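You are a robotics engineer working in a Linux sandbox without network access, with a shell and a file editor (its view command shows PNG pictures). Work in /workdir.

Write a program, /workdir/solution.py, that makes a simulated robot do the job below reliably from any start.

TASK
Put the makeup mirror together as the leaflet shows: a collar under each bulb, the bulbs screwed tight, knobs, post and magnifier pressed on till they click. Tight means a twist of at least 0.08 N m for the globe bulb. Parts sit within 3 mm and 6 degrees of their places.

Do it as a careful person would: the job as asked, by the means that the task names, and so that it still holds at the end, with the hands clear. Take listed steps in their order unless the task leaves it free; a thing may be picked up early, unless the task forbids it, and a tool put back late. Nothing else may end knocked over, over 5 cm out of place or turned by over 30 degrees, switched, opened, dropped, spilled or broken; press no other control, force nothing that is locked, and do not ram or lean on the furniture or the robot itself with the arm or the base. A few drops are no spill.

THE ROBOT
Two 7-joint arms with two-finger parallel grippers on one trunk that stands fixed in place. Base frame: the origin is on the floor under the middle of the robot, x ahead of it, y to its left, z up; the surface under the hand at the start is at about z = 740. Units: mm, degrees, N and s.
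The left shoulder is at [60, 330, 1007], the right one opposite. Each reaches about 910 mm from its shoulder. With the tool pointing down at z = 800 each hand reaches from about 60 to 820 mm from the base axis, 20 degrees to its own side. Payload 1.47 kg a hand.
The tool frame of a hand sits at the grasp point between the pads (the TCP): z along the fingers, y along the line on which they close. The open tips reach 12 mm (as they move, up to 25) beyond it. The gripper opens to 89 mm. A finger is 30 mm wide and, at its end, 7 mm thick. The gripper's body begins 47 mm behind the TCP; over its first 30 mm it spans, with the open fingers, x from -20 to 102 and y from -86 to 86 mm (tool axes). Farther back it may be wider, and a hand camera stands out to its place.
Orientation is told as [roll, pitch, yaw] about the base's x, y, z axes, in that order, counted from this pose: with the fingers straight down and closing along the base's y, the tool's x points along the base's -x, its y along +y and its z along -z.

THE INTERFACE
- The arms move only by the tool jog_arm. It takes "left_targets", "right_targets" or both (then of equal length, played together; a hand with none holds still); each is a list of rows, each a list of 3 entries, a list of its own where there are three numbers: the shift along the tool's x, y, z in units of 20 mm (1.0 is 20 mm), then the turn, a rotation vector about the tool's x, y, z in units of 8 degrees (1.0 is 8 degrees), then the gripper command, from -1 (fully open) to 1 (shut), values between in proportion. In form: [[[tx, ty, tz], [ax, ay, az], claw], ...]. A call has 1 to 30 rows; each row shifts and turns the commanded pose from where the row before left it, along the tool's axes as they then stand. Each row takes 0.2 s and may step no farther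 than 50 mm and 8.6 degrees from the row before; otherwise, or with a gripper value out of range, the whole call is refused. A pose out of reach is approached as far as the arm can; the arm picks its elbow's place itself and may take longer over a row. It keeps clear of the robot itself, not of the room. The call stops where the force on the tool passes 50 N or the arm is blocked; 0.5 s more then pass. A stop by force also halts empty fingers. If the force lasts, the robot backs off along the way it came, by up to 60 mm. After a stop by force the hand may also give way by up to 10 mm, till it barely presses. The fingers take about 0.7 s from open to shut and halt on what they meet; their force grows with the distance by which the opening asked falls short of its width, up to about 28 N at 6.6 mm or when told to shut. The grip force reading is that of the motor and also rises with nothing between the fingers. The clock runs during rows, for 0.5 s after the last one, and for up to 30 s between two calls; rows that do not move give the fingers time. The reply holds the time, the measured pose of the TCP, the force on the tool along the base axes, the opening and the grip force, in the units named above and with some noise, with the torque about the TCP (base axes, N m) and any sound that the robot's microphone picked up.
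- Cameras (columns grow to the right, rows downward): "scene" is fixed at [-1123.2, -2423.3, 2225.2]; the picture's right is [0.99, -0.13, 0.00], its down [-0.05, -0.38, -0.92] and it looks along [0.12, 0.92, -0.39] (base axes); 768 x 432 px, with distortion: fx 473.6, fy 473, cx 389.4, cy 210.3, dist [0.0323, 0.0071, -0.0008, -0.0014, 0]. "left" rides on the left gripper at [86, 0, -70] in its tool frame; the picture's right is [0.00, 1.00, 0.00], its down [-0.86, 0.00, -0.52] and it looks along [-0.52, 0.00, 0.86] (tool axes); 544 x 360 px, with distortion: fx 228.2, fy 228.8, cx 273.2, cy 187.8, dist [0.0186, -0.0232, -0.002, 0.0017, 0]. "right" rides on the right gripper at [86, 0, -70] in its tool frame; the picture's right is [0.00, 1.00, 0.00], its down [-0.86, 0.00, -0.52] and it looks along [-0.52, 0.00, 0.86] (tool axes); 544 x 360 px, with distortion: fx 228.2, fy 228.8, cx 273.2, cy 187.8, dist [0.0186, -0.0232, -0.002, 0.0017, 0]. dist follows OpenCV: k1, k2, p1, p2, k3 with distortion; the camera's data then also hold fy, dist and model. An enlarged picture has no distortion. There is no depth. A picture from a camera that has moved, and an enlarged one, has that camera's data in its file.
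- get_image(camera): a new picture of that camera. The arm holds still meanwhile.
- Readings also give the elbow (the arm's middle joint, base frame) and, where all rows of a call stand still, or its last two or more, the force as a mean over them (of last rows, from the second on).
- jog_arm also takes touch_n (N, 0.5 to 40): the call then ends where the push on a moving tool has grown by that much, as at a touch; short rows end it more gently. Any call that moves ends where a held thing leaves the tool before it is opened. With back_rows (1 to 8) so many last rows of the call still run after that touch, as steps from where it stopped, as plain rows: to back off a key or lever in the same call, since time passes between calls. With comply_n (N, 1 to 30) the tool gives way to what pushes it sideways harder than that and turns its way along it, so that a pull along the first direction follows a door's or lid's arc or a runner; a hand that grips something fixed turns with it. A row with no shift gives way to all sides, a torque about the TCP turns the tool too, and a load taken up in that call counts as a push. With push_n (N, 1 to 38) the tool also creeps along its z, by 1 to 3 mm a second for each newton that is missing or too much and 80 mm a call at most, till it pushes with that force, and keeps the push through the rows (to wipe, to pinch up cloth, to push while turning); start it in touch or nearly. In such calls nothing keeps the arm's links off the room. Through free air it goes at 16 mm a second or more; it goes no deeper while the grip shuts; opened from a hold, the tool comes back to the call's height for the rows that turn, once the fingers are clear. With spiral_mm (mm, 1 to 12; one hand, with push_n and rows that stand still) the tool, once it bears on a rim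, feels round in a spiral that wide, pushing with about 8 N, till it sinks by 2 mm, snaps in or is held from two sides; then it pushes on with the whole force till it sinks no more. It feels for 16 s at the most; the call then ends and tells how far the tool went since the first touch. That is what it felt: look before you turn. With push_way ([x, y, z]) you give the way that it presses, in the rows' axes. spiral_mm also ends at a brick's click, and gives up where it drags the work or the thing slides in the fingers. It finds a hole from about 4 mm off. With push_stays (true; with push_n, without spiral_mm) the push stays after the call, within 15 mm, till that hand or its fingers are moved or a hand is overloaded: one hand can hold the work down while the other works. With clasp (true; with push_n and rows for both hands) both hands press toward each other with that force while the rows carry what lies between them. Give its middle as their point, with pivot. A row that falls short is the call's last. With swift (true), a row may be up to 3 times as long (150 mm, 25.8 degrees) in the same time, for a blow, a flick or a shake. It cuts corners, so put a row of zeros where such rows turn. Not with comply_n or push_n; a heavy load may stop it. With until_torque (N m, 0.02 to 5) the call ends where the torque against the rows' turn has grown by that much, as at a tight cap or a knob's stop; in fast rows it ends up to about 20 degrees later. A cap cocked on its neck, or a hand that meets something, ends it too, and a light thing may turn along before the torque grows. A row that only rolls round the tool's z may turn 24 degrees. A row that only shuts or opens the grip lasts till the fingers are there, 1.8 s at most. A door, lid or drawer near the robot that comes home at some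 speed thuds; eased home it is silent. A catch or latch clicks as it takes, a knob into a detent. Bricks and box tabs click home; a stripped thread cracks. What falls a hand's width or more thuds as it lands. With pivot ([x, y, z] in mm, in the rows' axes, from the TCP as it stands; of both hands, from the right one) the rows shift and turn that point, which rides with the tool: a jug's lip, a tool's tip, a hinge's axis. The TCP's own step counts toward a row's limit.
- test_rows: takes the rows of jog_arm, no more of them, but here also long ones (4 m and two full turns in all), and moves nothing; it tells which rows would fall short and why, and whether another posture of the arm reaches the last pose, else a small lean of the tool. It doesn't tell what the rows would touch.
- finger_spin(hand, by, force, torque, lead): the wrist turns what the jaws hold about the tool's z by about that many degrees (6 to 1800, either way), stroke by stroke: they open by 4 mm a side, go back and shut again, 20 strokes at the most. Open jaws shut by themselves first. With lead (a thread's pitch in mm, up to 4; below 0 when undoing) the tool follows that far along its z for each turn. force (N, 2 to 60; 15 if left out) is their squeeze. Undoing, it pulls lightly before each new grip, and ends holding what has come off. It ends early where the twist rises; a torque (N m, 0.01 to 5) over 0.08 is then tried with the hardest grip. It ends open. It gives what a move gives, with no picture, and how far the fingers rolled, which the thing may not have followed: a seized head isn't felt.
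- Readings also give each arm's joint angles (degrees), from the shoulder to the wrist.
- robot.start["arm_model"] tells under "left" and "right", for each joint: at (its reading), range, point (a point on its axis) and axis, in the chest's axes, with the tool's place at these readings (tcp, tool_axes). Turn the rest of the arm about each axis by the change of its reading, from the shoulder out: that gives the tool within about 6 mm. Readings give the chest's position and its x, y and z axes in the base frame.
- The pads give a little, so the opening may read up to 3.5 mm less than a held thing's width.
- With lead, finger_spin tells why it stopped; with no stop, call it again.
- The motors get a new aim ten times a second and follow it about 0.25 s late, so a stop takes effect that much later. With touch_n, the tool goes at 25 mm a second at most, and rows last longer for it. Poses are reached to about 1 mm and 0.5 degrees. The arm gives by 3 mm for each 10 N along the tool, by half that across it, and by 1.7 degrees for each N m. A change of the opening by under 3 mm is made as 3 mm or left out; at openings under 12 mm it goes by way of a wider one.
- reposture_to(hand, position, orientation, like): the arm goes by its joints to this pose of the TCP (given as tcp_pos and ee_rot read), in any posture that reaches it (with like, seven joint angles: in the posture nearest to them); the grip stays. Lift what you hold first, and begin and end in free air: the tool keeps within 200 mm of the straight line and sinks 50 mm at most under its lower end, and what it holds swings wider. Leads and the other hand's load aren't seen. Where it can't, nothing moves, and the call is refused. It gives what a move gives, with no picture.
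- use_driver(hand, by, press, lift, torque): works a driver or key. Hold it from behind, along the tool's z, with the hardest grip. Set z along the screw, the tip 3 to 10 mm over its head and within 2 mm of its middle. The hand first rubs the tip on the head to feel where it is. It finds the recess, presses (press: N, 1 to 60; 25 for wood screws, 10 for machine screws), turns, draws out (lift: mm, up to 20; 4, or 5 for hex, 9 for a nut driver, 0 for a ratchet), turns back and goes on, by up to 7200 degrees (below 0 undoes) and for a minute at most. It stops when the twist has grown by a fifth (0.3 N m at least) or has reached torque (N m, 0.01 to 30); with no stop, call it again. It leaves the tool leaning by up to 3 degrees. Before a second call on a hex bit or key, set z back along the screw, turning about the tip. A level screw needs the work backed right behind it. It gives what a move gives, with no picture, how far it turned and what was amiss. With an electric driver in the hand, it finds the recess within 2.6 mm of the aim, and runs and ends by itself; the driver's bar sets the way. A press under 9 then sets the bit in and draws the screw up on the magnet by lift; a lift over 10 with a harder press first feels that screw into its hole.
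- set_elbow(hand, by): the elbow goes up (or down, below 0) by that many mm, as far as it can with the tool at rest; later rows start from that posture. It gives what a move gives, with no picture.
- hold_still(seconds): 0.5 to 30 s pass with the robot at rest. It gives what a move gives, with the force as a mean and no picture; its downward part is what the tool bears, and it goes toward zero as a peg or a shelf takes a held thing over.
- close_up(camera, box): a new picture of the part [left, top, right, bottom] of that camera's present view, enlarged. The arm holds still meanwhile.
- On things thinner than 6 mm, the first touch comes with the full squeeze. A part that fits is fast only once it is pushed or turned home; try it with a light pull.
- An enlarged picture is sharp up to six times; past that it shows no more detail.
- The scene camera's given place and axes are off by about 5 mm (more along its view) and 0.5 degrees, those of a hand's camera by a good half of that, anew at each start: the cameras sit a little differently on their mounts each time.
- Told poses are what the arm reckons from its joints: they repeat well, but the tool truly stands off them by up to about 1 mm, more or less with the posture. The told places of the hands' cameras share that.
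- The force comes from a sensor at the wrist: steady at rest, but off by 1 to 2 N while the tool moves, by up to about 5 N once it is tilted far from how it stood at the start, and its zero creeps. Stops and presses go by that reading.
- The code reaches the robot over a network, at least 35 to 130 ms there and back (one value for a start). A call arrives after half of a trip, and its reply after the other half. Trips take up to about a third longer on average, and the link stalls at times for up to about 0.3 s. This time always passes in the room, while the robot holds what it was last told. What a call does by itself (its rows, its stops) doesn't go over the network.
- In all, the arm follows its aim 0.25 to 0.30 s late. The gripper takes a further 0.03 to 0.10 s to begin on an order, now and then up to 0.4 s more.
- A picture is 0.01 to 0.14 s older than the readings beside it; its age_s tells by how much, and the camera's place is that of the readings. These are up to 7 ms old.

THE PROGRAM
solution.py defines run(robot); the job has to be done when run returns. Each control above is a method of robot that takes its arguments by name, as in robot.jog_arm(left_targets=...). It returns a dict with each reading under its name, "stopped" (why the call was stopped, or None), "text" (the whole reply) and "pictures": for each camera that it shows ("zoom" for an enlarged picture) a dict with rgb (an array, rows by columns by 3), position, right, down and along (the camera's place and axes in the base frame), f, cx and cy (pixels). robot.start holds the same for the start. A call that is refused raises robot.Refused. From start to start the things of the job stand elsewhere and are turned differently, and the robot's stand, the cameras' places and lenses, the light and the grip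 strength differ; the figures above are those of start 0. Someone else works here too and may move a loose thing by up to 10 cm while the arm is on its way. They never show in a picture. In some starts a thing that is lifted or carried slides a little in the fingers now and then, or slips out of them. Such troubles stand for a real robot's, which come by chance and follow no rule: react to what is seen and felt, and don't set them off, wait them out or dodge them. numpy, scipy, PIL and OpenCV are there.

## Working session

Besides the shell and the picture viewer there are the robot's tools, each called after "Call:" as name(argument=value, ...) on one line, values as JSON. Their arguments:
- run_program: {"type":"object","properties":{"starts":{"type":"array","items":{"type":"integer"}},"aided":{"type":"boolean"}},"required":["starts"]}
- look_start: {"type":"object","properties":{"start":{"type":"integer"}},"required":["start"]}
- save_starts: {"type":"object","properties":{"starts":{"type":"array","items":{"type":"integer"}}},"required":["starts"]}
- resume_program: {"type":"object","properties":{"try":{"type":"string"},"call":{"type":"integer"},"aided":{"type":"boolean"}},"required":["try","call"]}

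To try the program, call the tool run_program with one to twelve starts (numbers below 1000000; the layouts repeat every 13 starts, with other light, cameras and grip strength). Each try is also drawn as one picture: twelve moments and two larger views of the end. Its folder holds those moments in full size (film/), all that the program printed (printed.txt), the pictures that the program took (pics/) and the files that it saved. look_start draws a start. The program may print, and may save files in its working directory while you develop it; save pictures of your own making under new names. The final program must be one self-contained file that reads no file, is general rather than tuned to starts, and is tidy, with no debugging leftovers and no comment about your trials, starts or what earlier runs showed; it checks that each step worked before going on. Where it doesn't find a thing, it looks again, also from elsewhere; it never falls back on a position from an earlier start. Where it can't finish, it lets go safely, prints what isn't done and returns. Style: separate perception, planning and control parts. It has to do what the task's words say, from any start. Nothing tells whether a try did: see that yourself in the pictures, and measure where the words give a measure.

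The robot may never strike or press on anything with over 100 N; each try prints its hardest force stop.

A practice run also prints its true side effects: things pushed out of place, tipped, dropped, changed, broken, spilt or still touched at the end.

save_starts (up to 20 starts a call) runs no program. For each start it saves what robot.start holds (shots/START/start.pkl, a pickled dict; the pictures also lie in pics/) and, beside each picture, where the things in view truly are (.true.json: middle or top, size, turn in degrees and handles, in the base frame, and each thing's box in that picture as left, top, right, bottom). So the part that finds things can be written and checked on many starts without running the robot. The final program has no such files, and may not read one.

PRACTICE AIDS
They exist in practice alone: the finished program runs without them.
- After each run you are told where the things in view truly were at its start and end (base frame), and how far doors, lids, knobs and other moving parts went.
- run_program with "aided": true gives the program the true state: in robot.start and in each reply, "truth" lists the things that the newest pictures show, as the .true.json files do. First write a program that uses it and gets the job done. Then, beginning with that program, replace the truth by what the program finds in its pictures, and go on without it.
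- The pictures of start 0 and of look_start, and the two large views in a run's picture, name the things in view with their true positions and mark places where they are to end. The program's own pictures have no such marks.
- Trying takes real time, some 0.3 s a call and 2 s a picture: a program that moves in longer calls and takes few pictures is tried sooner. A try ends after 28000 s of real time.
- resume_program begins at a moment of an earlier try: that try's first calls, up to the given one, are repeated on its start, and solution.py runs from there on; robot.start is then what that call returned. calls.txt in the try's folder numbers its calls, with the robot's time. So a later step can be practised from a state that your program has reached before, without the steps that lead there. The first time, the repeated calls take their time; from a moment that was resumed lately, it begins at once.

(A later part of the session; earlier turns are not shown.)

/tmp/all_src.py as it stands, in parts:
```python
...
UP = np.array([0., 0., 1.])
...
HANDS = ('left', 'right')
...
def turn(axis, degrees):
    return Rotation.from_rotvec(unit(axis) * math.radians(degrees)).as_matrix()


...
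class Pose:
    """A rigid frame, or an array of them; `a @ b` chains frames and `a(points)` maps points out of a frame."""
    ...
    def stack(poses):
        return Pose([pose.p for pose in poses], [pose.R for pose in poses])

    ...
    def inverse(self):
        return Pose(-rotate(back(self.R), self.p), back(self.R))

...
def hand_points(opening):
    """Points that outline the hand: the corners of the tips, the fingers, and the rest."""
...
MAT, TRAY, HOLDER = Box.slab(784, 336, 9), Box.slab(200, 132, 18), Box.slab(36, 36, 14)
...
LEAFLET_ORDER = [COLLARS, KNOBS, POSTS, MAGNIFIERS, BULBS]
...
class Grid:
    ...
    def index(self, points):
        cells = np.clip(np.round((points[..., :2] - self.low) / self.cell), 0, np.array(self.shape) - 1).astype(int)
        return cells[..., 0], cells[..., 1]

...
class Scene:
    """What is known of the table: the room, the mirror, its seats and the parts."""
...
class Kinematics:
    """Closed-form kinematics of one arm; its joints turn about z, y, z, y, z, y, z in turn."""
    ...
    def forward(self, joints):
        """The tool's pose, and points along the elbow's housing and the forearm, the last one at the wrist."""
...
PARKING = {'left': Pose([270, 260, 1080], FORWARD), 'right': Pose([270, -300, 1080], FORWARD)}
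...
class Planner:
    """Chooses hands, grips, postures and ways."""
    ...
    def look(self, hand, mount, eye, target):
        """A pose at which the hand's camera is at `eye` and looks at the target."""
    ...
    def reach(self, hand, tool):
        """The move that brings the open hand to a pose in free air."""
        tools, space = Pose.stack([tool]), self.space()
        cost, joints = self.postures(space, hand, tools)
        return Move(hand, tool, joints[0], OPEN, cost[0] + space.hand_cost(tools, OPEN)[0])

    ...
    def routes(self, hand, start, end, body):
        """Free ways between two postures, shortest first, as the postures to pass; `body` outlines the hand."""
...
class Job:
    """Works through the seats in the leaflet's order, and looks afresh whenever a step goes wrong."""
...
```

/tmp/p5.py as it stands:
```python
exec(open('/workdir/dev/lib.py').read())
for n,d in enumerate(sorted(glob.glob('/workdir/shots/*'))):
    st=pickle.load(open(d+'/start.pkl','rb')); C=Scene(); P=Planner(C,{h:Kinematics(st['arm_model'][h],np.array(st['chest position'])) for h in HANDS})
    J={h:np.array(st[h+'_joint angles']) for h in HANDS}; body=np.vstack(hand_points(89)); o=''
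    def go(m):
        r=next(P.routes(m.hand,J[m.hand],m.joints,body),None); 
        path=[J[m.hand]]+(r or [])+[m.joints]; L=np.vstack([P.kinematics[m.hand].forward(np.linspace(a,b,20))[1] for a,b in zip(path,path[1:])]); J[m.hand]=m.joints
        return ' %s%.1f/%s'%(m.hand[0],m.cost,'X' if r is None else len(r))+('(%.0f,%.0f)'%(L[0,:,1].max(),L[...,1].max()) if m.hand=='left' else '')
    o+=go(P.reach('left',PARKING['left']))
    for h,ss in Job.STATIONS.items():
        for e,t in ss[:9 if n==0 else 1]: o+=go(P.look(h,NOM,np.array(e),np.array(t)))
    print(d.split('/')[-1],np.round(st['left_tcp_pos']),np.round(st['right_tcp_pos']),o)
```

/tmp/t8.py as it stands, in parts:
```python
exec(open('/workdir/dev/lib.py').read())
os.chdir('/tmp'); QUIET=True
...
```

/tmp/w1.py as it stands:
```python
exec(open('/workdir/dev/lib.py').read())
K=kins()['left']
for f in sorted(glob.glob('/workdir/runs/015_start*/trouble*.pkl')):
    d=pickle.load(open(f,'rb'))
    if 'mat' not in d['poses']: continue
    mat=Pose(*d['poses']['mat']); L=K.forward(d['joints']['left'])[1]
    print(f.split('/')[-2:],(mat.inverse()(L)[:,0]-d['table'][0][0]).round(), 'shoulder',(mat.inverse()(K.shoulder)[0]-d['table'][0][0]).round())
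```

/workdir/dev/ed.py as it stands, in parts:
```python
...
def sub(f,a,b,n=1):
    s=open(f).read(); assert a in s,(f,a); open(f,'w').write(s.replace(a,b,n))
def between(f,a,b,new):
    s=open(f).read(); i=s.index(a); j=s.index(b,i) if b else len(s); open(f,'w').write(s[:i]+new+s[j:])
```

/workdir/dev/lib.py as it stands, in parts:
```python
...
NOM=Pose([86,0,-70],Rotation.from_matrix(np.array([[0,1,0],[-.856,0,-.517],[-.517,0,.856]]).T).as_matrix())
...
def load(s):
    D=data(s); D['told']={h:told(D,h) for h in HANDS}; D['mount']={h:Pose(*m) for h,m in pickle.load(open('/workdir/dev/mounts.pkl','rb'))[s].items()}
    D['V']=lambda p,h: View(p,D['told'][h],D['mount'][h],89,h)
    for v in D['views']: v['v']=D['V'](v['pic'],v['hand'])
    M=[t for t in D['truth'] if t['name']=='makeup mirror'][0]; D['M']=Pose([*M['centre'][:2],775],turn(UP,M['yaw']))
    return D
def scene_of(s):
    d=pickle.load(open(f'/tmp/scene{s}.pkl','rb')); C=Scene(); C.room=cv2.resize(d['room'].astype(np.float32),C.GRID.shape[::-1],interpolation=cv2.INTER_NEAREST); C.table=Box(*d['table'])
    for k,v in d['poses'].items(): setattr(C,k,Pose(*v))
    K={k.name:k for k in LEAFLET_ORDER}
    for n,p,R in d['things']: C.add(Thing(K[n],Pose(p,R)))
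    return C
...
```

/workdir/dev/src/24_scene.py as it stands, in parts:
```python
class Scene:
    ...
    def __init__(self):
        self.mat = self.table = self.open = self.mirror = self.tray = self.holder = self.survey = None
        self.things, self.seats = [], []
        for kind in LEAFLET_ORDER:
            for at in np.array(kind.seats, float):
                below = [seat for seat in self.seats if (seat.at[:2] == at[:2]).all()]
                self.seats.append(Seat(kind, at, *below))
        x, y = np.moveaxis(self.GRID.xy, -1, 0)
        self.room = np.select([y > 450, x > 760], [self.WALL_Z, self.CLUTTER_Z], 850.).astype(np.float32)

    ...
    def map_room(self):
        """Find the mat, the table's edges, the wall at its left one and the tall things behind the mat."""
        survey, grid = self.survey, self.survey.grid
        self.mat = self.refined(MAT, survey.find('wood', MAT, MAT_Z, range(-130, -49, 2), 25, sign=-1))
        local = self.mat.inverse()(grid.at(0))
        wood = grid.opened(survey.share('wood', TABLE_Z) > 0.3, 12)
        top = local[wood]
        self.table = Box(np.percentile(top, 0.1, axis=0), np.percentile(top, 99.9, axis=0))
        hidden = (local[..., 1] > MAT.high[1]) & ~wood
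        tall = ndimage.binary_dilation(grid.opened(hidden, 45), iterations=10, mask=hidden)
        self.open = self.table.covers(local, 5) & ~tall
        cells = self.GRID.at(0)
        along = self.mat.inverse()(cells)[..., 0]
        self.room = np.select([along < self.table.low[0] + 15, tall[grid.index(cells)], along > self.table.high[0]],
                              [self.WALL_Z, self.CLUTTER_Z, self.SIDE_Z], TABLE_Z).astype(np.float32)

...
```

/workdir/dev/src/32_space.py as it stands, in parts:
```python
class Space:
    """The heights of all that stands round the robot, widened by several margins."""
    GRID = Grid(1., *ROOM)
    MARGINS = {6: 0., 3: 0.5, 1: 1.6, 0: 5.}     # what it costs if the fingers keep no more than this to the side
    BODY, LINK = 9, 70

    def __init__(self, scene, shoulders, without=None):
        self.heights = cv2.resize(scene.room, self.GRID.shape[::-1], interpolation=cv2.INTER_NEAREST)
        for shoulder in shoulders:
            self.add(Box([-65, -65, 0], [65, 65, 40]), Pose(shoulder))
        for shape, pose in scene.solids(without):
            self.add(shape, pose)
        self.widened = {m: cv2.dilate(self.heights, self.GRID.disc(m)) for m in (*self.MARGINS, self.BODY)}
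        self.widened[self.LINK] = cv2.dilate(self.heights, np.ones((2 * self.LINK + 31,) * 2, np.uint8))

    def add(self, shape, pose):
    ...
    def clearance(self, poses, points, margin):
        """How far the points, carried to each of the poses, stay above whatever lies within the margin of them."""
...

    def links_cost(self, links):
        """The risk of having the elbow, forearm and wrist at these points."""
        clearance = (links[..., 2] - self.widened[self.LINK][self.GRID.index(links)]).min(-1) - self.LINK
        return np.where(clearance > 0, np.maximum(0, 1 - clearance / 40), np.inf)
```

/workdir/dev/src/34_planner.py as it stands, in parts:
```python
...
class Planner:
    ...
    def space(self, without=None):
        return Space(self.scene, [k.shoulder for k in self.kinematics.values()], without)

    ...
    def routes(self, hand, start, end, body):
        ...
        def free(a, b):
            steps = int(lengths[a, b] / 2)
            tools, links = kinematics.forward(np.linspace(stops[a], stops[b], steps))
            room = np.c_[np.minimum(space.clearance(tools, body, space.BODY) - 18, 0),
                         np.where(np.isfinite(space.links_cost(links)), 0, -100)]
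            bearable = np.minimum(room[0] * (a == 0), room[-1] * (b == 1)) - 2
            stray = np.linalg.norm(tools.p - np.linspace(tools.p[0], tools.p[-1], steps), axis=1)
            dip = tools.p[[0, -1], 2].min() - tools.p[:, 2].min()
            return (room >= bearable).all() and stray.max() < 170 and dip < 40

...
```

```bash
cd /workdir/dev/src; cp -r ../src ../src_017pre; cat > /tmp/e1.py <<'E'
exec(open('/workdir/dev/ed.py').read())
sub('24_scene.py',"""        x, y = np.moveaxis(self.GRID.xy, -1, 0)
""","""        self.wall = Pose([0, 465, 0], turn(UP, -90))     # its x axis points into the room
        x, y = np.moveaxis(self.GRID.xy, -1, 0)
""")
sub('24_scene.py',"""        hidden = (local[..., 1] > MAT.high[1]) & ~wood
""","""        self.wall = self.mat @ Pose([self.table.low[0], 0, 0])
        hidden = (local[..., 1] > MAT.high[1]) & ~wood
""")
sub('32_space.py',"""    BODY, LINK = 9, 70
""","""    BODY, LINK, WALL = 9, 70, 84                 # the least room: round the hand, under the arm, from arm to wall
""")
sub('32_space.py',"""        self.widened[self.LINK] = cv2.dilate(self.heights, np.ones((2 * self.LINK + 31,) * 2, np.uint8))
""","""        lower = np.minimum(self.heights, scene.CLUTTER_Z)
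        self.widened[self.LINK] = cv2.dilate(lower, np.ones((2 * self.LINK + 31,) * 2, np.uint8))
        self.from_wall = scene.wall.inverse()
""")
between('32_space.py',"    def links_cost(self, links):","np.inf)\n",'') if 0 else None
s=open('32_space.py').read(); i=s.index("    def links_cost(self, links):")
open('32_space.py','w').write(s[:i]+'''    def links_room(self, links):
        """The room that the elbow, forearm and wrist have to spare at these points: below, and toward the wall."""
        below = (links[..., 2] - self.widened[self.LINK][self.GRID.index(links)]).min(-1) - self.LINK
        return np.stack([below, self.from_wall(links)[..., 0].min(-1) - self.WALL], -1)

    def links_cost(self, links):
        """The risk of resting the arm at these points, which must leave some room for coming and going."""
        below, beside = self.links_room(links).T
        cost = np.maximum(0, 1 - below / 40) + np.maximum(0, 2 - beside / 22) ** 2
        return np.where((below > 0) & (beside > 12), cost, np.inf)
''')
sub('34_planner.py',"""            room = np.c_[np.minimum(space.clearance(tools, body, space.BODY) - 18, 0),
                         np.where(np.isfinite(space.links_cost(links)), 0, -100)]
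""","""            room = np.minimum(np.c_[space.clearance(tools, body, space.BODY) - 18, space.links_room(links)], 0)
""")
E
python3 /tmp/e1.py; tail -c 300 32_space.py | cat -A | tail -3; tail -c 100 ../src_017pre/32_space.py | cat -A; cat ../build.py; python3 /tmp/p5.py 2>&1 | cut -c1-220 | head -40
```

```text
        below, beside = self.links_room(links).T$
        cost = np.maximum(0, 1 - below / 40) + np.maximum(0, 2 - beside / 22) ** 2$
        return np.where((below > 0) & (beside > 12), cost, np.inf)$
n(-1) - self.LINK$
        return np.where(clearance > 0, np.maximum(0, 1 - clearance / 40), np.inf)$
import glob,sys,re
src=''.join(open(f).read().rstrip('\n')+'\n\n\n' for f in sorted(glob.glob('/workdir/dev/src/*.py')))
if 'final' in sys.argv:
    src=''.join(l for l in src.splitlines(True) if not l.rstrip().endswith('# DBG'))
src=re.sub(r'\n{4,}','\n\n\n',src).rstrip('\n')+'\n'
compile(src,'solution.py','exec')
open('/workdir/solution.py','w').write(src); print(len(src.splitlines()),'lines')
import ast,builtins,symtable
top=symtable.symtable(src,'s','exec'); defined={s.get_name() for s in top.get_symbols() if s.is_assigned() or s.is_imported() or s.is_namespace()}
used=set()
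def walk(t):
    for s in t.get_symbols():
        if s.is_referenced() and (s.is_global() or t is top): used.add(s.get_name())
    for c in t.get_children(): walk(c)
walk(top)
print('undefined',used-defined-set(dir(builtins)),'unused',defined-used-{'run'})
tree=ast.parse(src); attrs={n.attr for n in ast.walk(tree) if isinstance(n,ast.Attribute)}
print('unused methods',[f.name for c in tree.body if isinstance(c,ast.ClassDef) for f in c.body if isinstance(f,ast.FunctionDef) and f.name not in attrs and not f.name.startswith('__')])
print('long',[i+1 for i,l in enumerate(src.splitlines()) if len(l)>120 and not l.endswith('# DBG')])
0 [ 439.  146. 1022.] [ 416. -203. 1017.]  l0.1/1(408,408) r1.0/0 r0.1/0 r0.1/0 r0.1/0 r0.2/0 r0.2/0 l0.7/0(341,342) l0.8/0(337,347) l0.1/0(347,370) l0.8/0(330,333) l0.8/1(333,382) l0.5/0(326,326)
1 [ 434.  163. 1040.] [ 423. -187. 1040.]  l0.1/1(422,422) r1.0/0 l0.7/0(341,342)
10 [ 398.  236. 1083.] [ 442. -137. 1051.]  l0.1/1(515,516) r1.0/0 l0.7/0(341,342)
1001 [ 447.  119. 1042.] [ 440. -215. 1070.]  l0.1/1(386,386) r1.0/0 l0.7/0(341,342)
1014 [ 386.   64. 1072.] [ 372. -274. 1092.]  l0.1/1(383,383) r1.0/0 l0.7/0(341,342)
1027 [ 445.  126. 1036.] [ 415. -205. 1078.]  l0.1/1(394,394) r1.0/0 l0.7/0(341,342)
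1040 [ 454.   92. 1016.] [ 381. -262. 1098.]  l0.1/1(367,367) r1.0/0 l0.7/0(341,342)
1053 [ 448.  114. 1042.] [ 438. -306. 1032.]  l0.1/1(381,382) r1.0/0 l0.7/0(341,342)
1066 [ 449.  113. 1008.] [ 309. -644. 1048.]  l0.1/1(379,380) r1.0/0 l0.7/0(341,342)
1079 [ 374.  116. 1066.] [ 310. -644. 1048.]  l0.1/1(429,429) r1.0/0 l0.7/0(341,342)
1092 [ 379.   99. 1097.] [ 433. -313. 1028.]  l0.1/1(414,414) r1.0/0 l0.7/0(341,342)
11 [ 430.  170. 1023.] [ 448. -119. 1056.]  l0.1/1(406,406) r1.0/0 l0.7/0(341,342)
1105 [ 370.  130. 1086.] [ 434. -311. 1049.]  l0.1/1(430,430) r1.0/0 l0.7/0(341,342)
1118 [ 448.  115. 1014.] [ 429. -319. 1062.]  l0.1/1(380,381) r1.0/0 l0.7/0(341,342)
1131 [ 370.  128. 1086.] [ 408. -296. 1029.]  l0.1/1(428,428) r1.0/0 l0.7/0(341,342)
1144 [447. 122. 998.] [ 309. -644. 1100.]  l0.1/1(385,385) r1.0/0 l0.7/0(341,342)
1157 [ 386.   66. 1074.] [ 442. -284. 1001.]  l0.1/1(384,384) r1.0/0 l0.7/0(341,342)
1170 [ 455.   86. 1023.] [ 580. -316. 1010.]  l0.1/1(364,369) r1.0/0 l0.7/0(341,342)
1183 [ 448.  116. 1051.] [ 385. -257. 1058.]  l0.1/1(382,383) r1.0/0 l0.7/0(341,342)
1196 [ 452.  101. 1030.] [ 516. -325.  995.]  l0.1/1(371,372) r1.0/0 l0.7/0(341,342)
12 [ 568.   84. 1041.] [ 433. -408. 1099.]  l0.1/0(358,366) r1.0/0 l0.7/0(341,342)
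1209 [ 447.  120. 1021.] [ 408. -218. 1092.]  l0.1/1(385,386) r1.0/0 l0.7/0(341,342)
1222 [ 442.  139. 1035.] [ 406. -223. 1082.]  l0.1/1(403,403) r1.0/0 l0.7/0(341,342)
1235 [ 447.  121. 1053.] [ 392. -246. 1078.]  l0.1/1(387,388) r1.0/0 l0.7/0(341,342)
1248 [ 454.   88. 1034.] [ 418. -263. 1077.]  l0.1/1(367,377) r1.0/0 l0.7/0(341,342)
2 [ 432.  167. 1000.] [ 424. -186. 1026.]  l0.1/1(424,424) r1.0/0 l0.7/0(341,342)
3 [ 452.  100. 1026.] [ 446. -242. 1016.]  l0.1/1(372,372) r1.0/0 l0.7/0(341,342)
4 [ 435.  159. 1016.] [ 455. -244. 1014.]  l0.1/1(418,418) r1.0/0 l0.7/0(341,342)
5 [ 359.  157. 1099.] [ 330. -625. 1048.]  l0.1/1(456,456) r1.0/0 l0.7/0(341,342)
6 [ 433.  163. 1003.] [ 430. -173. 1077.]  l0.1/1(421,421) r1.0/0 l0.7/0(341,342)
7 [ 411.  213. 1096.] [ 444. -132. 1042.]  l0.1/1(493,494) r1.0/0 l0.7/0(341,342)
8 [ 372.  120. 1092.] [ 430. -303. 1049.]  l0.1/1(422,424) r1.0/0 l0.7/0(341,342)
9 [ 459.   56. 1020.] [ 468. -345. 1029.]  l0.1/1(351,366) r1.0/0 l0.7/0(341,342)
```

```bash
cd /workdir; python3 - <<'E'
s=open('/workdir/dev/lib.py').read()
s=s.replace("    K={k.name:k for k in LEAFLET_ORDER}\n","    C.wall=C.mat@Pose([C.table.low[0],0,0])\n    K={k.name:k for k in LEAFLET_ORDER}\n")
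open('/workdir/dev/lib.py','w').write(s)
E
cat > /tmp/p6.py <<'E'
exec(open('/workdir/dev/lib.py').read())
for s in range(39,52):
    W=scene_of(s).wall.inverse()
    st=pickle.load(open(f'/workdir/shots/{s%13}/start.pkl','rb')); C=Scene(); P=Planner(C,{h:Kinematics(st['arm_model'][h],np.array(st['chest position'])) for h in HANDS})
    J={h:np.array(st[h+'_joint angles']) for h in HANDS}; body=np.vstack(hand_points(89)); o=''
    def go(m):
        r=next(P.routes(m.hand,J[m.hand],m.joints,body),None); 
        path=[J[m.hand]]+(r or [])+[m.joints]; F=[P.kinematics[m.hand].forward(np.linspace(a,b,20)) for a,b in zip(path,path[1:])]; L=np.vstack([f[1] for f in F]); J[m.hand]=m.joints
        return ' %.1f/%s'%(m.cost,'X' if r is None else len(r))+'(%.0f,%.0f,h%.0f)'%(W(L[0])[:,0].min(),W(L)[...,0].min(),min(W(f[0](body))[...,0].min() for f in F))
    o+=go(P.reach('left',PARKING['left']))
    for e,t in Job.STATIONS['left']: o+=go(P.look('left',NOM,np.array(e),np.array(t)))
    o+=go(P.reach('left',PARKING['left']))
    print(s%13,o)
E
python3 /tmp/p6.py; (python3 /tmp/t8.py 51 42 47 39 40 41 43 > /tmp/t8a.txt 2>&1 &  python3 /tmp/t8.py 44 45 46 48 49 50 > /tmp/t8b.txt 2>&1; wait); cat /tmp/t8a.txt /tmp/t8b.txt
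```

```text
0  0.1/1(187,187,h213) 0.7/0(288,284,h213) 0.8/0(286,250,h309) 0.1/0(250,217,h286) 0.8/0(248,248,h189) 0.8/1(251,212,h189) 0.5/0(276,276,h207) 0.1/0(304,288,h208)
1  0.1/1(157,157,h230) 0.7/0(231,230,h230) 0.8/0(236,232,h362) 0.1/0(232,211,h367) 0.8/0(254,249,h270) 0.8/1(249,198,h265) 0.5/0(251,249,h260) 0.1/0(249,231,h230)
2  0.1/1(131,131,h211) 0.7/0(199,199,h211) 0.8/0(205,205,h344) 0.1/0(208,188,h355) 0.8/0(233,227,h263) 0.8/1(227,174,h254) 0.5/0(225,217,h244) 0.1/0(217,199,h211)
== 51 12
col r0.2 | r0.2 | r0.2 | r1.4 | r1.6 | r1.7
kno r0.0P0 | r1.5P0
pos r0.0P0
mag r0.0P0
bul l1.2S165/1 | r3.7[p50 x0 d11]S165/1 | l5.5[p80 x0 d11]>70>r2.2S165/1 | l4.7[p60 x-5 d7]S165/1 | l7.3[p100 x0 d11]>70>l2.2S165/1 | l7.5[p90 x0 d4]>70>l2.2S165/1
86 s
Traceback (most recent call last):
  File "/tmp/t8.py", line 7, in <module>
    C=scene_of(s); P=Planner(C,kins()); t=time.time(); print('==',s,s%13)
  File "<string>", line 58, in scene_of
FileNotFoundError: [Errno 2] No such file or directory: '/tmp/scene42.pkl'
== 44 5
col r1.4 | r0.5 | r0.2 | r0.3 | r0.6 | r0.7
kno r0.0P0 | r0.4P0
pos r0.0P0
mag r0.3P0
bul l0.2S120/20 | l2.2S165/10 | l4.0[p40 x0 d11]S165/0 | l5.4[p80 x0 d11]>70>l2.1S165/0 | l6.2[p60 x-5 d4]S165/0 | l8.3[p110 x0 d11]>70>r2.1S165/0
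88 s
== 45 6
col r3.6[p-30 x-9 d2] | r1.6 | r2.0 | r0.2 | r0.6 | r1.4
kno r0.0P0 | r1.5P0
pos r0.7P0
mag r0.4P0
bul l3.6[p40 x0 d11]S90/30 | l4.3[p50 x0 d7]S120/20 | l5.5[p80 x0 d11]>70>l2.2S165/0 | l5.6[p80 x0 d7]>70>r2.1S165/0 | l5.7[p50 x-5 d4]S165/0 | l9.2[p70s-20 x-5 d7]>70>r2.1S165/0
44 s
== 46 7
col r1.0 | r2.0 | l3.5[p-30 x-9 d1] | r0.9 | r0.3 | r1.8
kno r0.0P0 | r0.0P0
pos r0.3P0
mag r0.1P0
bul l0.2S165/10 | l5.5[p-60 x5 d11]S165/0 | l6.0[p80 x0 d11]>70>l2.2S165/0 | l5.1[p60 x0 d4]S165/0 | l6.1[p90 x0 d7]>70>l2.1S165/0 | l8.2[p80 x0 d7]>70>l2.1S165/0
53 s
== 48 9
col r2.5 | r0.4 | r0.2 | r0.5 | r0.8 | 
kno r0.0P0 | r0.0P0
pos r9.9[p30 x-12 d2]>0>r0.0P0
mag r0.0P0
bul l3.5[p50 x0 d11]S90/30 | r3.7[p40 x0 d11]S165/0 | l5.7[p80 x0 d7]>70>r2.1S120/0 | l7.4[p80 x-5 d4]>70>r2.1S165/0 | l9.4[p100s-20 x0 d7]>70>l2.2S165/0 | l10.3[p110s20 x5 d7]>70>r2.2S165/0
59 s
== 49 10
col l2.9 | r1.0 | l2.8 | r1.0 | r3.5[p-30 x-9 d2] | r2.5
kno r0.0P0 | r3.7[p30 x9 d2]P0
pos r0.8P0
mag r0.1P0
bul l1.0S90/30 | l3.7[p50 x0 d11]S120/10 | l3.9[p40 x0 d11]S165/20 | l4.1[p60 x-5 d11]S165/0 | l5.4[p80 x0 d11]>70>l2.1S165/0 | l9.5[p70s-35 x-5 d4]>70>l2.1S165/0
47 s
== 50 11
col l2.1 | r0.2 | r1.1 | r0.3 | r1.0 | r1.5
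kno r0.0P0 | r0.1P0
pos r15.2[p30 x-12 d1]>0>l0.1P0
mag r0.1P0
bul l0.0S165/0 | l2.4S165/0 | l4.0[p60 x5 d11]S165/0 | l4.6[p40 x-5 d4]S165/0 | l6.2[p90 x-5 d11]>70>r2.2S165/0 | l3.5[p40 x0 d11]S165/0
58 sTraceback (most recent call last):
  File "/tmp/p6.py", line 3, in <module>
    W=scene_of(s).wall.inverse()
      ~~~~~~~~^^^
  File "<string>", line 58, in scene_of
FileNotFoundError: [Errno 2] No such file or directory: '/tmp/scene42.pkl'
```

```bash
cd /workdir; ls /tmp/scene*.pkl; cat /tmp/cache2.py; (python3 /tmp/cache2.py 015_start55 2>&1 | tail -3 &  python3 /tmp/t8.py 47 39 40 41 43 > /tmp/t8a.txt 2>&1; wait); cat /tmp/t8a.txt
```

```text
/tmp/scene26.pkl
/tmp/scene27.pkl
/tmp/scene28.pkl
/tmp/scene29.pkl
/tmp/scene30.pkl
/tmp/scene31.pkl
/tmp/scene33.pkl
/tmp/scene34.pkl
/tmp/scene35.pkl
/tmp/scene36.pkl
/tmp/scene37.pkl
/tmp/scene38.pkl
/tmp/scene39.pkl
/tmp/scene40.pkl
/tmp/scene41.pkl
/tmp/scene43.pkl
/tmp/scene44.pkl
/tmp/scene45.pkl
/tmp/scene46.pkl
/tmp/scene47.pkl
/tmp/scene48.pkl
/tmp/scene49.pkl
/tmp/scene50.pkl
/tmp/scene51.pkl
/tmp/scene56.pkl
exec(open('/workdir/dev/lib.py').read())
os.chdir('/tmp')
def note(*a):
    if a[0]=='holder': print('   ',' '.join('%.2f'%x if isinstance(x,float) else str(x) for x in a))
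for run in sys.argv[1:]:
    s=int(run.split('start')[1]); t=time.time()
    sv=survey_of(run); C=Scene(); zs=[loadpic(p) for n,k,p in run_pics(run) if k=='close_up' and n<200]
    M=pickle.load(open(f'/workdir/runs/{run}/mounts.pkl','rb'))
    def closer(pt):
        h='right' if pt[1]<0 else 'left'; m=M[h]
        for z in zs:
            c=camera_pose(z); l=c.inverse()(pt); px=l[:2]/l[2]*z['f']+[z['cx'],z['cy']]
            if l[2]>200 and np.linalg.norm(px-[272,180])<70: return [View(z,Pose(m[0],m[1]),Pose(m[2],m[3]),89,h)]
        return []
    C.update(sv,closer)
    print(s,s%13,{k.name:C.missing(k) for k in LEAFLET_ORDER if C.missing(k)},round(time.time()-t))
    pickle.dump(dict(room=C.room,table=(C.table.low,C.table.high),poses={k:(getattr(C,k).p,getattr(C,k).R) for k in('mat','mirror','tray','holder') if getattr(C,k)},things=[(t.kind.name,t.pose.p,t.pose.R) for t in C.things]),open(f'/tmp/scene{s}.pkl','wb'))
    holder [(0.71, 803, array([ 525., -273.])), (0.17, 770, array([ 487., -441.])), (0.36, 385, array([ 713., -469.])), (0.12, 811, array([733., 309.])), (0.17, 899, array([747., 272.])), (0.16, 1182, array([641., 335.])), (0.18, 885, array([468., 314.])), (0.17, 852, array([762.,  63.]))]
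55 3 {} 42
== 47 8
col r2.5 | r0.2 | r0.6 | r0.4 | r1.0 | r1.3
kno r0.0P0 | r0.0P0
pos r0.0P0
mag r0.5P0
bul l0.6S90/19 | l3.5[p50 x0 d11]S120/1 | l5.1[p40 x-5 d4]S165/1 | l7.5[p110 x5 d11]>70>l2.4S165/1 | l7.6[p90 x0 d4]>70>l2.2S165/1 | l8.6[p90s20 x5 d11]>70>r2.2S165/1
67 s
== 39 0
col r3.4[p-30 x-9 d1] | r1.8 | r0.5 | r0.3 | r1.1 | r1.4
kno r0.0P0 | r0.3P0
pos r0.0P0
mag r0.0P0
bul l1.1S60/30 | l0.8S120/10 | r2.1S165/20 | l4.2[p60 x0 d11]S165/0 | r5.3[p40 x-5 d7]S165/0 | l10.0[p110 x-5 d4]>70>r2.1S165/0
41 s
== 40 1
col r0.2 | r1.4 | r0.2 | r0.3 | r2.6 | r2.0
kno r0.6P0 | 
pos r0.1P0
mag r0.1P0
bul l0.0S165/0 | l1.8S165/0 | l2.2S165/0 | l2.7S165/0 | l2.8S165/0 | l7.8[p-60 x5 d4]S165/10
44 s
== 41 2
col r1.6 | r3.0[p-30 x-9 d2] | r0.6 | r2.0 | r1.7 | r2.8
kno r0.0P0 | r0.0P0
pos r0.7P0
mag r0.0P0
bul l2.2S120/20 | l3.8[p50 x0 d11]S120/20 | l3.9[p40 x0 d11]S165/0 | l4.1[p60 x-5 d11]S165/0~2 | l5.6[p60 x-5 d11]S165/0 | l6.1[p100 x0 d11]>70>l2.2S165/0
43 s
== 43 4
col r3.3[p-30 x-9 d2] | r0.9 | r2.0 | r0.2 | r0.7 | r0.4
kno r0.0P0 | r0.0P0
pos r16.3[p-180s-90 x0 d6]>90>l9.1[p40 x-9 d0]>0>l0.1P0
mag r0.0P0
bul l0.7S90/20 | l1.9S120/20 | l3.7[p50 x0 d11]S165/0 | l5.7[p80 x0 d7]>70>l2.1S165/0 | l7.4[p90 x0 d4]>70>l2.2S165/0 | l7.7[p-60 x5 d4]S165/0
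61 s
```

Call:
run_program(starts=[68,69,70,71,72,73,76,77])

```text
start 68: the program ran to its end; ended at 1609 s after 910 calls; force stops 0; side effects: none; picture: runs/018_start68/film.png
truly, at the start (base frame, mm): makeup mirror middle [613.0, -63.0, 769.0], turned -90.0 degrees; bulb collar middle [594.0, -237.0, 755.0], turned -174.0 degrees; bulb collar middle [599.0, -324.0, 755.0], turned 84.0 degrees; bulb collar middle [664.0, -271.0, 755.0], turned -90.0 degrees; bulb collar middle [746.0, -392.0, 755.0], turned 59.0 degrees; bulb collar middle [732.0, -271.0, 755.0], turned -90.0 degrees; bulb collar middle [670.0, -355.0, 755.0], turned -90.0 degrees; globe bulb middle [473.0, 303.0, 769.0], turned 33.0 degrees; globe bulb middle [615.0, 351.0, 760.0], turned 10.0 degrees; globe bulb middle [757.0, 280.0, 766.0], turned 41.0 degrees; globe bulb middle [338.0, 112.0, 757.0], turned -13.0 degrees; globe bulb middle [622.0, 257.0, 784.0], turned -90.0 degrees; globe bulb middle [690.0, 315.0, 769.0], turned 49.0 degrees; control knob middle [492.0, -447.0, 757.0], turned 166.0 degrees; control knob middle [715.0, -502.0, 748.0], turned -60.0 degrees; magnifier post middle [524.0, -273.0, 770.0], turned -90.0 degrees
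truly, at the end (base frame, mm): makeup mirror middle [612.0, -64.0, 769.0], turned -90.0 degrees; bulb collar middle [612.0, 56.0, 781.0], turned 45.0 degrees; bulb collar middle [530.0, 56.0, 781.0], turned 163.0 degrees; bulb collar middle [694.0, -184.0, 781.0], turned 165.0 degrees; globe bulb middle [612.0, 56.0, 806.0], turned -163.0 degrees; globe bulb middle [530.0, 56.0, 806.0], turned 7.0 degrees; globe bulb middle [530.0, -184.0, 806.0], turned -111.0 degrees; globe bulb middle [694.0, -184.0, 806.0], turned 173.0 degrees; globe bulb middle [694.0, 56.0, 806.0], turned -104.0 degrees; globe bulb middle [612.0, -184.0, 806.0], turned 48.0 degrees; control knob middle [510.0, -2.0, 783.0], turned 104.0 degrees; magnifier middle [516.0, -64.0, 802.0], turned 25.0 degrees
bulb: the arm was stopped on its way
The mirror is put together.

start 69: the program ran to its end; ended at 1883 s after 1092 calls; force stops 0; side effects: none; picture: runs/018_start69/film.png
truly, at the start (base frame, mm): makeup mirror middle [668.0, -15.0, 769.0], turned -95.0 degrees; bulb collar middle [632.0, -220.0, 755.0], turned -95.0 degrees; bulb collar middle [599.0, -337.0, 755.0], turned 156.0 degrees; bulb collar middle [692.0, -194.0, 755.0], turned 155.0 degrees; bulb collar middle [671.0, -402.0, 755.0], turned -130.0 degrees; bulb collar middle [750.0, -248.0, 755.0], turned -150.0 degrees; bulb collar middle [751.0, -398.0, 755.0], turned -19.0 degrees; globe bulb middle [567.0, 253.0, 769.0], turned -90.0 degrees; globe bulb middle [606.0, 367.0, 769.0], turned -157.0 degrees; globe bulb middle [776.0, 221.0, 784.0], turned -31.0 degrees; globe bulb middle [500.0, 190.0, 760.0], turned -109.0 degrees; globe bulb middle [708.0, 303.0, 784.0], turned -95.0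 degrees; globe bulb middle [766.0, 368.0, 769.0], turned 53.0 degrees; control knob middle [532.0, -458.0, 748.0], turned 169.0 degrees; control knob middle [723.0, -326.0, 757.0], turned 170.0 degrees; magnifier post middle [584.0, -246.0, 758.0], turned -50.0 degrees
truly, at the end (base frame, mm): makeup mirror middle [669.0, -16.0, 769.0], turned -95.0 degrees; bulb collar middle [680.0, 104.0, 781.0], turned -55.0 degrees; bulb collar middle [739.0, -143.0, 781.0], turned -83.0 degrees; bulb collar middle [576.0, -128.0, 781.0], turned -150.0 degrees; bulb collar middle [598.0, 111.0, 781.0], turned -154.0 degrees; globe bulb middle [576.0, -128.0, 806.0], turned 34.0 degrees; globe bulb middle [598.0, 111.0, 806.0], turned 86.0 degrees; globe bulb middle [740.0, -143.0, 806.0], turned -46.0 degrees; globe bulb middle [658.0, -135.0, 806.0], turned 120.0 degrees; globe bulb middle [761.0, 96.0, 806.0], turned -155.0 degrees; globe bulb middle [680.0, 104.0, 806.0], turned 125.0 degrees; magnifier middle [497.0, -306.0, 759.0], turned 140.0 degrees
collar: the fingers did not take it properly
post: no way was found to get at it
post: no way was found to get at it
post: no way was found to get at it
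post: no way was found to get at it
post: no way was found to get at it
Not done: 1 x post, 1 x magnifier

start 70: the program ran to its end; ended at 1526 s after 888 calls; force stops 0; side effects: none; picture: runs/018_start70/film.png
truly, at the start (base frame, mm): makeup mirror middle [584.0, -46.0, 768.0], turned -9.0 degrees; bulb collar middle [605.0, -255.0, 755.0], turned -94.0 degrees; bulb collar middle [532.0, -402.0, 755.0], turned -85.0 degrees; bulb collar middle [654.0, -233.0, 755.0], turned -25.0 degrees; bulb collar middle [702.0, -304.0, 755.0], turned -145.0 degrees; bulb collar middle [740.0, -264.0, 755.0], turned -94.0 degrees; bulb collar middle [760.0, -333.0, 755.0], turned 169.0 degrees; globe bulb middle [586.0, 200.0, 784.0], turned -94.0 degrees; globe bulb middle [535.0, 336.0, 769.0], turned 10.0 degrees; globe bulb middle [803.0, 255.0, 766.0], turned -36.0 degrees; globe bulb middle [510.0, 212.0, 769.0], turned 68.0 degrees; globe bulb middle [625.0, 338.0, 769.0], turned -42.0 degrees; globe bulb middle [753.0, 388.0, 757.0], turned 101.0 degrees; control knob middle [457.0, -390.0, 757.0], turned -143.0 degrees; control knob middle [720.0, -402.0, 757.0], turned 67.0 degrees; magnifier post middle [533.0, -252.0, 770.0], turned -94.0 degrees
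truly, at the end (base frame, mm): makeup mirror middle [585.0, -44.0, 768.0], turned -9.0 degrees; bulb collar middle [466.0, -25.0, 779.0], turned -71.0 degrees; bulb collar middle [690.0, -144.0, 781.0], turned -10.0 degrees; bulb collar middle [453.0, -106.0, 779.0], turned 41.0 degrees; globe bulb middle [716.0, 17.0, 806.0], turned -5.0 degrees; globe bulb middle [466.0, -25.0, 804.0], turned 11.0 degrees; globe bulb middle [453.0, -106.0, 804.0], turned 101.0 degrees; globe bulb middle [689.0, -145.0, 806.0], turned 77.0 degrees; globe bulb middle [479.0, 56.0, 804.0], turned -19.0 degrees; globe bulb middle [703.0, -64.0, 806.0], turned -155.0 degrees; magnifier middle [569.0, -139.0, 801.0], turned 75.0 degrees
collar: it is not where it was seen
The mirror is put together.

start 71: the program ran to its end; ended at 1600 s after 959 calls; force stops 0; side effects: none; picture: runs/018_start71/film.png
truly, at the start (base frame, mm): makeup mirror middle [688.0, -34.0, 769.0], turned -92.0 degrees; bulb collar middle [657.0, -236.0, 755.0], turned 86.0 degrees; bulb collar middle [622.0, -416.0, 755.0], turned -161.0 degrees; bulb collar middle [731.0, -244.0, 755.0], turned -92.0 degrees; bulb collar middle [734.0, -485.0, 746.0], turned 58.0 degrees; bulb collar middle [772.0, -247.0, 755.0], turned 71.0 degrees; bulb collar middle [737.0, -375.0, 755.0], turned -25.0 degrees; globe bulb middle [540.0, 299.0, 769.0], turned 86.0 degrees; globe bulb middle [826.0, 331.0, 769.0], turned -71.0 degrees; globe bulb middle [863.0, 291.0, 769.0], turned 7.0 degrees; globe bulb middle [451.0, 222.0, 760.0], turned -10.0 degrees; globe bulb middle [746.0, 396.0, 757.0], turned 134.0 degrees; globe bulb middle [590.0, 367.0, 761.0], turned 14.0 degrees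; control knob middle [596.0, -360.0, 757.0], turned -84.0 degrees; control knob middle [795.0, -462.0, 748.0], turned 9.0 degrees; magnifier post middle [591.0, -241.0, 770.0], turned -92.0 degrees
truly, at the end (base frame, mm): makeup mirror middle [688.0, -34.0, 769.0], turned -92.0 degrees; bulb collar middle [775.0, 83.0, 781.0], turned 122.0 degrees; bulb collar middle [766.0, -158.0, 781.0], turned -101.0 degrees; bulb collar middle [683.0, -154.0, 781.0], turned -137.0 degrees; bulb collar middle [601.0, -150.0, 781.0], turned -93.0 degrees; bulb collar middle [611.0, 89.0, 781.0], turned 56.0 degrees; bulb collar middle [693.0, 86.0, 781.0], turned 20.0 degrees; globe bulb middle [540.0, 299.0, 769.0], turned 86.0 degrees; globe bulb middle [826.0, 331.0, 769.0], turned -72.0 degrees; globe bulb middle [863.0, 291.0, 769.0], turned 7.0 degrees; globe bulb middle [766.0, -157.0, 806.0], turned 84.0 degrees; globe bulb middle [850.0, 32.0, 778.0], turned 147.0 degrees; globe bulb middle [684.0, -154.0, 814.0], turned 136.0 degrees; control knob middle [589.0, 32.0, 783.0], turned 48.0 degrees; control knob middle [584.0, -92.0, 783.0], turned 67.0 degrees; magnifier middle [592.0, -30.0, 802.0], turned -10.0 degrees
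collar: the fingers did not take it properly
bulb: it does not stand in its seat
bulb: it does not stand in its seat
collar: none was found
collar: none was found
collar: none was found
collar: none was found
collar: no way was found to get at it
DEV STOP

start 72: the program ran to its end; ended at 1468 s after 843 calls; force stops 0; side effects: none; picture: runs/018_start72/film.png
truly, at the start (base frame, mm): makeup mirror middle [566.0, 106.0, 768.0], turned -6.0 degrees; bulb collar middle [623.0, -185.0, 755.0], turned -93.0 degrees; bulb collar middle [637.0, -226.0, 755.0], turned -79.0 degrees; bulb collar middle [691.0, -189.0, 755.0], turned -93.0 degrees; bulb collar middle [710.0, -258.0, 755.0], turned -95.0 degrees; bulb collar middle [735.0, -191.0, 755.0], turned -43.0 degrees; bulb collar middle [772.0, -335.0, 755.0], turned 81.0 degrees; globe bulb middle [602.0, 270.0, 784.0], turned -93.0 degrees; globe bulb middle [619.0, 402.0, 769.0], turned -5.0 degrees; globe bulb middle [843.0, 353.0, 766.0], turned 22.0 degrees; globe bulb middle [493.0, 423.0, 757.0], turned 12.0 degrees; globe bulb middle [737.0, 420.0, 760.0], turned 135.0 degrees; globe bulb middle [694.0, 401.0, 769.0], turned -140.0 degrees; control knob middle [482.0, -322.0, 757.0], turned -78.0 degrees; control knob middle [687.0, -443.0, 748.0], turned 146.0 degrees; magnifier post middle [551.0, -182.0, 770.0], turned -93.0 degrees
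truly, at the end (base frame, mm): makeup mirror middle [567.0, 107.0, 768.0], turned -6.0 degrees; bulb collar middle [448.0, 119.0, 779.0], turned 162.0 degrees; bulb collar middle [440.0, 37.0, 779.0], turned -79.0 degrees; bulb collar middle [456.0, 200.0, 779.0], turned -174.0 degrees; globe bulb middle [678.0, 13.0, 806.0], turned 101.0 degrees; globe bulb middle [695.0, 176.0, 806.0], turned -102.0 degrees; globe bulb middle [456.0, 200.0, 803.0], turned 106.0 degrees; globe bulb middle [686.0, 95.0, 806.0], turned 170.0 degrees; globe bulb middle [448.0, 119.0, 803.0], turned -71.0 degrees; globe bulb middle [439.0, 37.0, 803.0], turned -146.0 degrees; magnifier middle [557.0, 11.0, 801.0], turned 132.0 degrees
The mirror is put together.

start 73: the program ran to its end; ended at 1584 s after 886 calls; force stops 0; side effects: none; picture: runs/018_start73/film.png
truly, at the start (base frame, mm): makeup mirror middle [646.0, -90.0, 769.0], turned -93.0 degrees; bulb collar middle [608.0, -267.0, 755.0], turned 123.0 degrees; bulb collar middle [585.0, -382.0, 755.0], turned 77.0 degrees; bulb collar middle [685.0, -301.0, 755.0], turned -93.0 degrees; bulb collar middle [674.0, -522.0, 746.0], turned 56.0 degrees; bulb collar middle [753.0, -305.0, 755.0], turned -93.0 degrees; bulb collar middle [681.0, -344.0, 755.0], turned -176.0 degrees; globe bulb middle [467.0, 28.0, 760.0], turned -71.0 degrees; globe bulb middle [669.0, 154.0, 784.0], turned -93.0 degrees; globe bulb middle [791.0, 164.0, 771.0], turned -21.0 degrees; globe bulb middle [542.0, 290.0, 769.0], turned 131.0 degrees; globe bulb middle [795.0, 252.0, 769.0], turned -153.0 degrees; globe bulb middle [704.0, 292.0, 769.0], turned 161.0 degrees; control knob middle [618.0, -523.0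, 748.0], turned 63.0 degrees; control knob middle [718.0, -405.0, 757.0], turned -115.0 degrees; magnifier post middle [545.0, -295.0, 770.0], turned -93.0 degrees
truly, at the end (base frame, mm): makeup mirror middle [646.0, -89.0, 769.0], turned -93.0 degrees; bulb collar middle [558.0, -204.0, 781.0], turned 3.0 degrees; bulb collar middle [639.0, -209.0, 781.0], turned 56.0 degrees; globe bulb middle [653.0, 31.0, 806.0], turned 142.0 degrees; globe bulb middle [735.0, 26.0, 806.0], turned -139.0 degrees; globe bulb middle [640.0, -209.0, 806.0], turned 120.0 degrees; globe bulb middle [722.0, -213.0, 806.0], turned 149.0 degrees; globe bulb middle [558.0, -204.0, 806.0], turned 116.0 degrees; globe bulb middle [571.0, 36.0, 806.0], turned 87.0 degrees; magnifier middle [551.0, -83.0, 802.0], turned 50.0 degrees
The mirror is put together.

start 76: the program ran to its end; ended at 1704 s after 944 calls; force stops 0; side effects: none; picture: runs/018_start76/film.png
truly, at the start (base frame, mm): makeup mirror middle [563.0, 51.0, 769.0], turned -103.0 degrees; bulb collar middle [614.0, -208.0, 755.0], turned -91.0 degrees; bulb collar middle [565.0, -464.0, 746.0], turned 47.0 degrees; bulb collar middle [682.0, -208.0, 755.0], turned -91.0 degrees; bulb collar middle [777.0, -314.0, 755.0], turned -82.0 degrees; bulb collar middle [750.0, -209.0, 755.0], turned -91.0 degrees; bulb collar middle [687.0, -253.0, 755.0], turned 3.0 degrees; globe bulb middle [473.0, 294.0, 769.0], turned 108.0 degrees; globe bulb middle [645.0, 245.0, 784.0], turned -91.0 degrees; globe bulb middle [738.0, 309.0, 799.0], turned 60.0 degrees; globe bulb middle [493.0, 347.0, 769.0], turned -33.0 degrees; globe bulb middle [679.0, 446.0, 757.0], turned -26.0 degrees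; globe bulb middle [646.0, 414.0, 760.0], turned -51.0 degrees; control knob middle [535.0, -280.0, 757.0], turned 152.0 degrees; control knob middle [715.0, -386.0, 757.0], turned 131.0 degrees; magnifier post middle [554.0, -174.0, 758.0], turned 32.0 degrees
truly, at the end (base frame, mm): makeup mirror middle [565.0, 50.0, 769.0], turned -104.0 degrees; bulb collar middle [593.0, 167.0, 782.0], turned 107.0 degrees; bulb collar middle [514.0, 186.0, 781.0], turned 68.0 degrees; bulb collar middle [458.0, -47.0, 781.0], turned 180.0 degrees; globe bulb middle [513.0, 186.0, 806.0], turned -64.0 degrees; globe bulb middle [616.0, -86.0, 806.0], turned 74.0 degrees; globe bulb middle [673.0, 148.0, 806.0], turned -76.0 degrees; globe bulb middle [457.0, -47.0, 806.0], turned -19.0 degrees; globe bulb middle [593.0, 167.0, 806.0], turned -85.0 degrees; globe bulb middle [537.0, -66.0, 806.0], turned -176.0 degrees; control knob middle [480.0, 135.0, 783.0], turned 92.0 degrees; control knob middle [451.0, 14.0, 783.0], turned 11.0 degrees; magnifier middle [472.0, 73.0, 802.0], turned -17.0 degrees
collar: the fingers did not take it properly
The mirror is put together.

start 77: the program ran to its end; ended at 1902 s after 1179 calls; force stops 0; side effects: none; picture: runs/018_start77/film.png
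truly, at the start (base frame, mm): makeup mirror middle [564.0, -179.0, 768.0], turned 171.0 degrees; bulb collar middle [597.0, -406.0, 755.0], turned -100.0 degrees; bulb collar middle [585.0, -473.0, 755.0], turned -100.0 degrees; bulb collar middle [649.0, -379.0, 755.0], turned 70.0 degrees; bulb collar middle [682.0, -667.0, 746.0], turned -51.0 degrees; bulb collar middle [731.0, -429.0, 755.0], turned -100.0 degrees; bulb collar middle [734.0, -586.0, 755.0], turned -174.0 degrees; globe bulb middle [550.0, 144.0, 769.0], turned -24.0 degrees; globe bulb middle [831.0, -16.0, 769.0], turned -83.0 degrees; globe bulb middle [775.0, 23.0, 784.0], turned -100.0 degrees; globe bulb middle [621.0, 176.0, 769.0], turned -122.0 degrees; globe bulb middle [835.0, 113.0, 766.0], turned 112.0 degrees; globe bulb middle [744.0, 159.0, 769.0], turned 20.0 degrees; control knob middle [561.0, -511.0, 757.0], turned 180.0 degrees; control knob middle [752.0, -495.0, 757.0], turned 4.0 degrees; magnifier post middle [525.0, -395.0, 770.0], turned -100.0 degrees
truly, at the end (base frame, mm): makeup mirror middle [564.0, -179.0, 768.0], turned 171.0 degrees; bulb collar middle [682.0, -199.0, 781.0], turned -160.0 degrees; bulb collar middle [670.0, -280.0, 781.0], turned -40.0 degrees; bulb collar middle [696.0, -118.0, 781.0], turned -35.0 degrees; bulb collar middle [433.0, -240.0, 779.0], turned 23.0 degrees; bulb collar middle [446.0, -160.0, 779.0], turned -24.0 degrees; bulb collar middle [459.0, -78.0, 779.0], turned -9.0 degrees; globe bulb middle [669.0, -280.0, 806.0], turned -72.0 degrees; globe bulb middle [432.0, -241.0, 803.0], turned -76.0 degrees; globe bulb middle [696.0, -118.0, 806.0], turned -116.0 degrees; globe bulb middle [446.0, -160.0, 803.0], turned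 18.0 degrees; globe bulb middle [682.0, -199.0, 806.0], turned 94.0 degrees; globe bulb middle [459.0, -79.0, 803.0], turned 26.0 degrees; control knob middle [642.0, -89.0, 783.0], turned 105.0 degrees; magnifier middle [580.0, -85.0, 801.0], turned 149.0 degrees
collar: the fingers did not take it properly
bulb: it does not go into its seat
The mirror is put together.
```

```bash
cd /workdir/runs; sed -i 's/015_start/018_start/' /tmp/w1.py; python3 /tmp/w1.py | head -3; grep -n -B14 -A3 "STOPPED" 018_start68/log.txt | cut -c1-220
```

```text
['018_start68', 'trouble1.pkl'] [ 48. 111.  86. 198. 310.] shoulder 192.0
['018_start69', 'trouble1.pkl'] [215. 299. 281. 311. 342.] shoulder 307.0
['018_start69', 'trouble2.pkl'] [215. 299. 281. 311. 341.] shoulder 307.0
248-[2069]   tighten 0.15 [0.1 0.5 0.7]
249-[2072]   tighten 0.13 [0.2 0.3 0.9]
250-[2076]   tighten 0.14 [ 0.1 -0.3  0.8]
251-[2079]   tighten 0.15 [0.  0.6 1. ]
252-[2083]   tighten 0.15 [0.2 0.1 1. ]
253-[2087]   tighten 0.15 [0.3 0.  1.2]
254-[2090]   tighten 0.53 [ 0.3 -0.4  1.1]
255-[2096]   inspect bulb 0.88 1.00 [-0.03 -0.07  1.04] 0.50
256-[2096] == call 481 bulb [-120.     0.     0.5] bring
257-[2098]  plan left 4.74 final [681.11 323.01 768.11] 91.29 tilt 31.29 60.00 grip [ 0.    0.   17.15] open 54.00
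258-[2107]   travel right 0 [ 270. -300. 1080.] err 0.14 0.61 [  8. -52.   0. 139.   0.  94.   8.]
259-[2113]   travel left 0 [674.54 329.02 837.76] err 0.44 0.90 [ 23.  31. -31. 109.  67.  40. -96.]
260-[2115]   take 0.80 1.00 [0.75 0.82 0.  ] 1.91 [681.02 322.89 768.66]
261-[2125]   shut 39.30 [-0.72 -0.68  0.47] [ 1.4  1.2 -0.3]
262:[2143]   STOPPED reposture_to stopped (left hand): the arm was blocked; the commanded pose is now the measured one
263-[2143] TROUBLE the arm was stopped on its way
264-[2147]   REFUSED 4 [405.57  79.03 899.32] [-38.1  42.8  64.2 117.1   3.5  25.5 105.6] [-60.41  -4.96  88.2  128.65  24.16  58.5  -32.  ]
265-[2169]   travel left 1 [382.92  79.09 832.34] err 0.58 2.12 [  35.    7.    2.  130.    4.   52. -144.]
```

```bash
cd /workdir/runs; sed -n 490,503p 018_start68/calls.txt | cut -c1-400; python3 - <<'E'
import pickle
d=pickle.load(open('/workdir/runs/018_start68/trouble1.pkl','rb')); print(d['joints'],d['move'])
for r,n in (('015_start55',2),('015_start60',1)):
    d=pickle.load(open(f'/workdir/runs/{r}/trouble{n}.pkl','rb')); print(r,d['joints']['left'],d['move'][3])
E
grep -n -B4 "STOPPED" 015_start55/log.txt 015_start60/log.txt | cut -c1-200
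```

```text
490 835.1 s jog_arm
491 836.3 s jog_arm
492 838.8 s reposture_to
493 842.1 s reposture_to
494 843.1 s jog_arm
495 845.7 s reposture_to
496 847.8 s reposture_to
497 851.0 s reposture_to
498 852.0 s hold_still
499 854.8 s jog_arm
500 857.6 s jog_arm
501 858.7 s jog_arm
502 860.7 s jog_arm
503 864.7 s reposture_to
{'left': array([-38.2,  42.7,  64.8, 117.3,   3.6,  24.7, 106. ]), 'right': array([  7.4, -52.6,   0.6, 138.8,   0.3,  93.7,   8. ])} ('left', array([601.23614256,  64.98816796, 823.77156993]), array([[-0.43517762,  0.49999844,  0.74874696],
       [ 0.24630514,  0.86601217, -0.43515135],
       [-0.86599897, -0.00494791, -0.5000213 ]]), array([-11.25877654,  34.10213264,  41.51708873, 136.18343083,
         9.43468003, -43.69135878, 152.        ]))
015_start55 [-39.4  38.8  64.1 116.4   8.6  26.2 106.4] [-10.72874883  33.88881049  41.10118374 135.90062482   9.73015194
 -43.24700736 152.        ]
015_start60 [-42.5  30.   68.9 144.6 -13.4  -1.  -40.7] [-45.86883731  33.59614218  69.09088501 146.09052593 -17.76153549
  -2.39821951 -40.        ]
015_start55/log.txt-287-[3162]   travel right 0 [ 270. -300. 1080.] err 0.41 0.33
015_start55/log.txt-288-[3167]   travel left 0 [674.1  328.78 838.24] err 0.16 0.49
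015_start55/log.txt-289-[3171]   take 0.79 1.00 [ 0.95 -0.25 -0.  ] 1.43 [680.88 321.91 768.63]
015_start55/log.txt-290-[3184]   shut 39.20 [ 0.33 -0.68  0.09] [-0.1 -0.2 -0.3]
015_start55/log.txt:291:[3204]   STOPPED reposture_to stopped (left hand): the arm was blocked (forearm on something outside); the commanded pose is now the measured one
--
015_start60/log.txt-277-[2904]   travel left 0 [460.91  45.12 832.14] err 0.49 1.00
015_start60/log.txt-278-[2905]   take 0.76 1.00 [ 1.   -1.39  0.04] 4.86 [463.73  37.11 761.06]
015_start60/log.txt-279-[2905] == call 539 bulb [-120.     0.     0.5] bring
015_start60/log.txt-280-[2908]  plan left 4.79 final [463.73  37.11 761.06] 88.54 tilt 38.54 50.20 grip [-5.    0.   17.15] open 54.00
015_start60/log.txt:281:[2919]   STOPPED reposture_to stopped (left hand): the arm was blocked; the commanded pose is now the measured one
```

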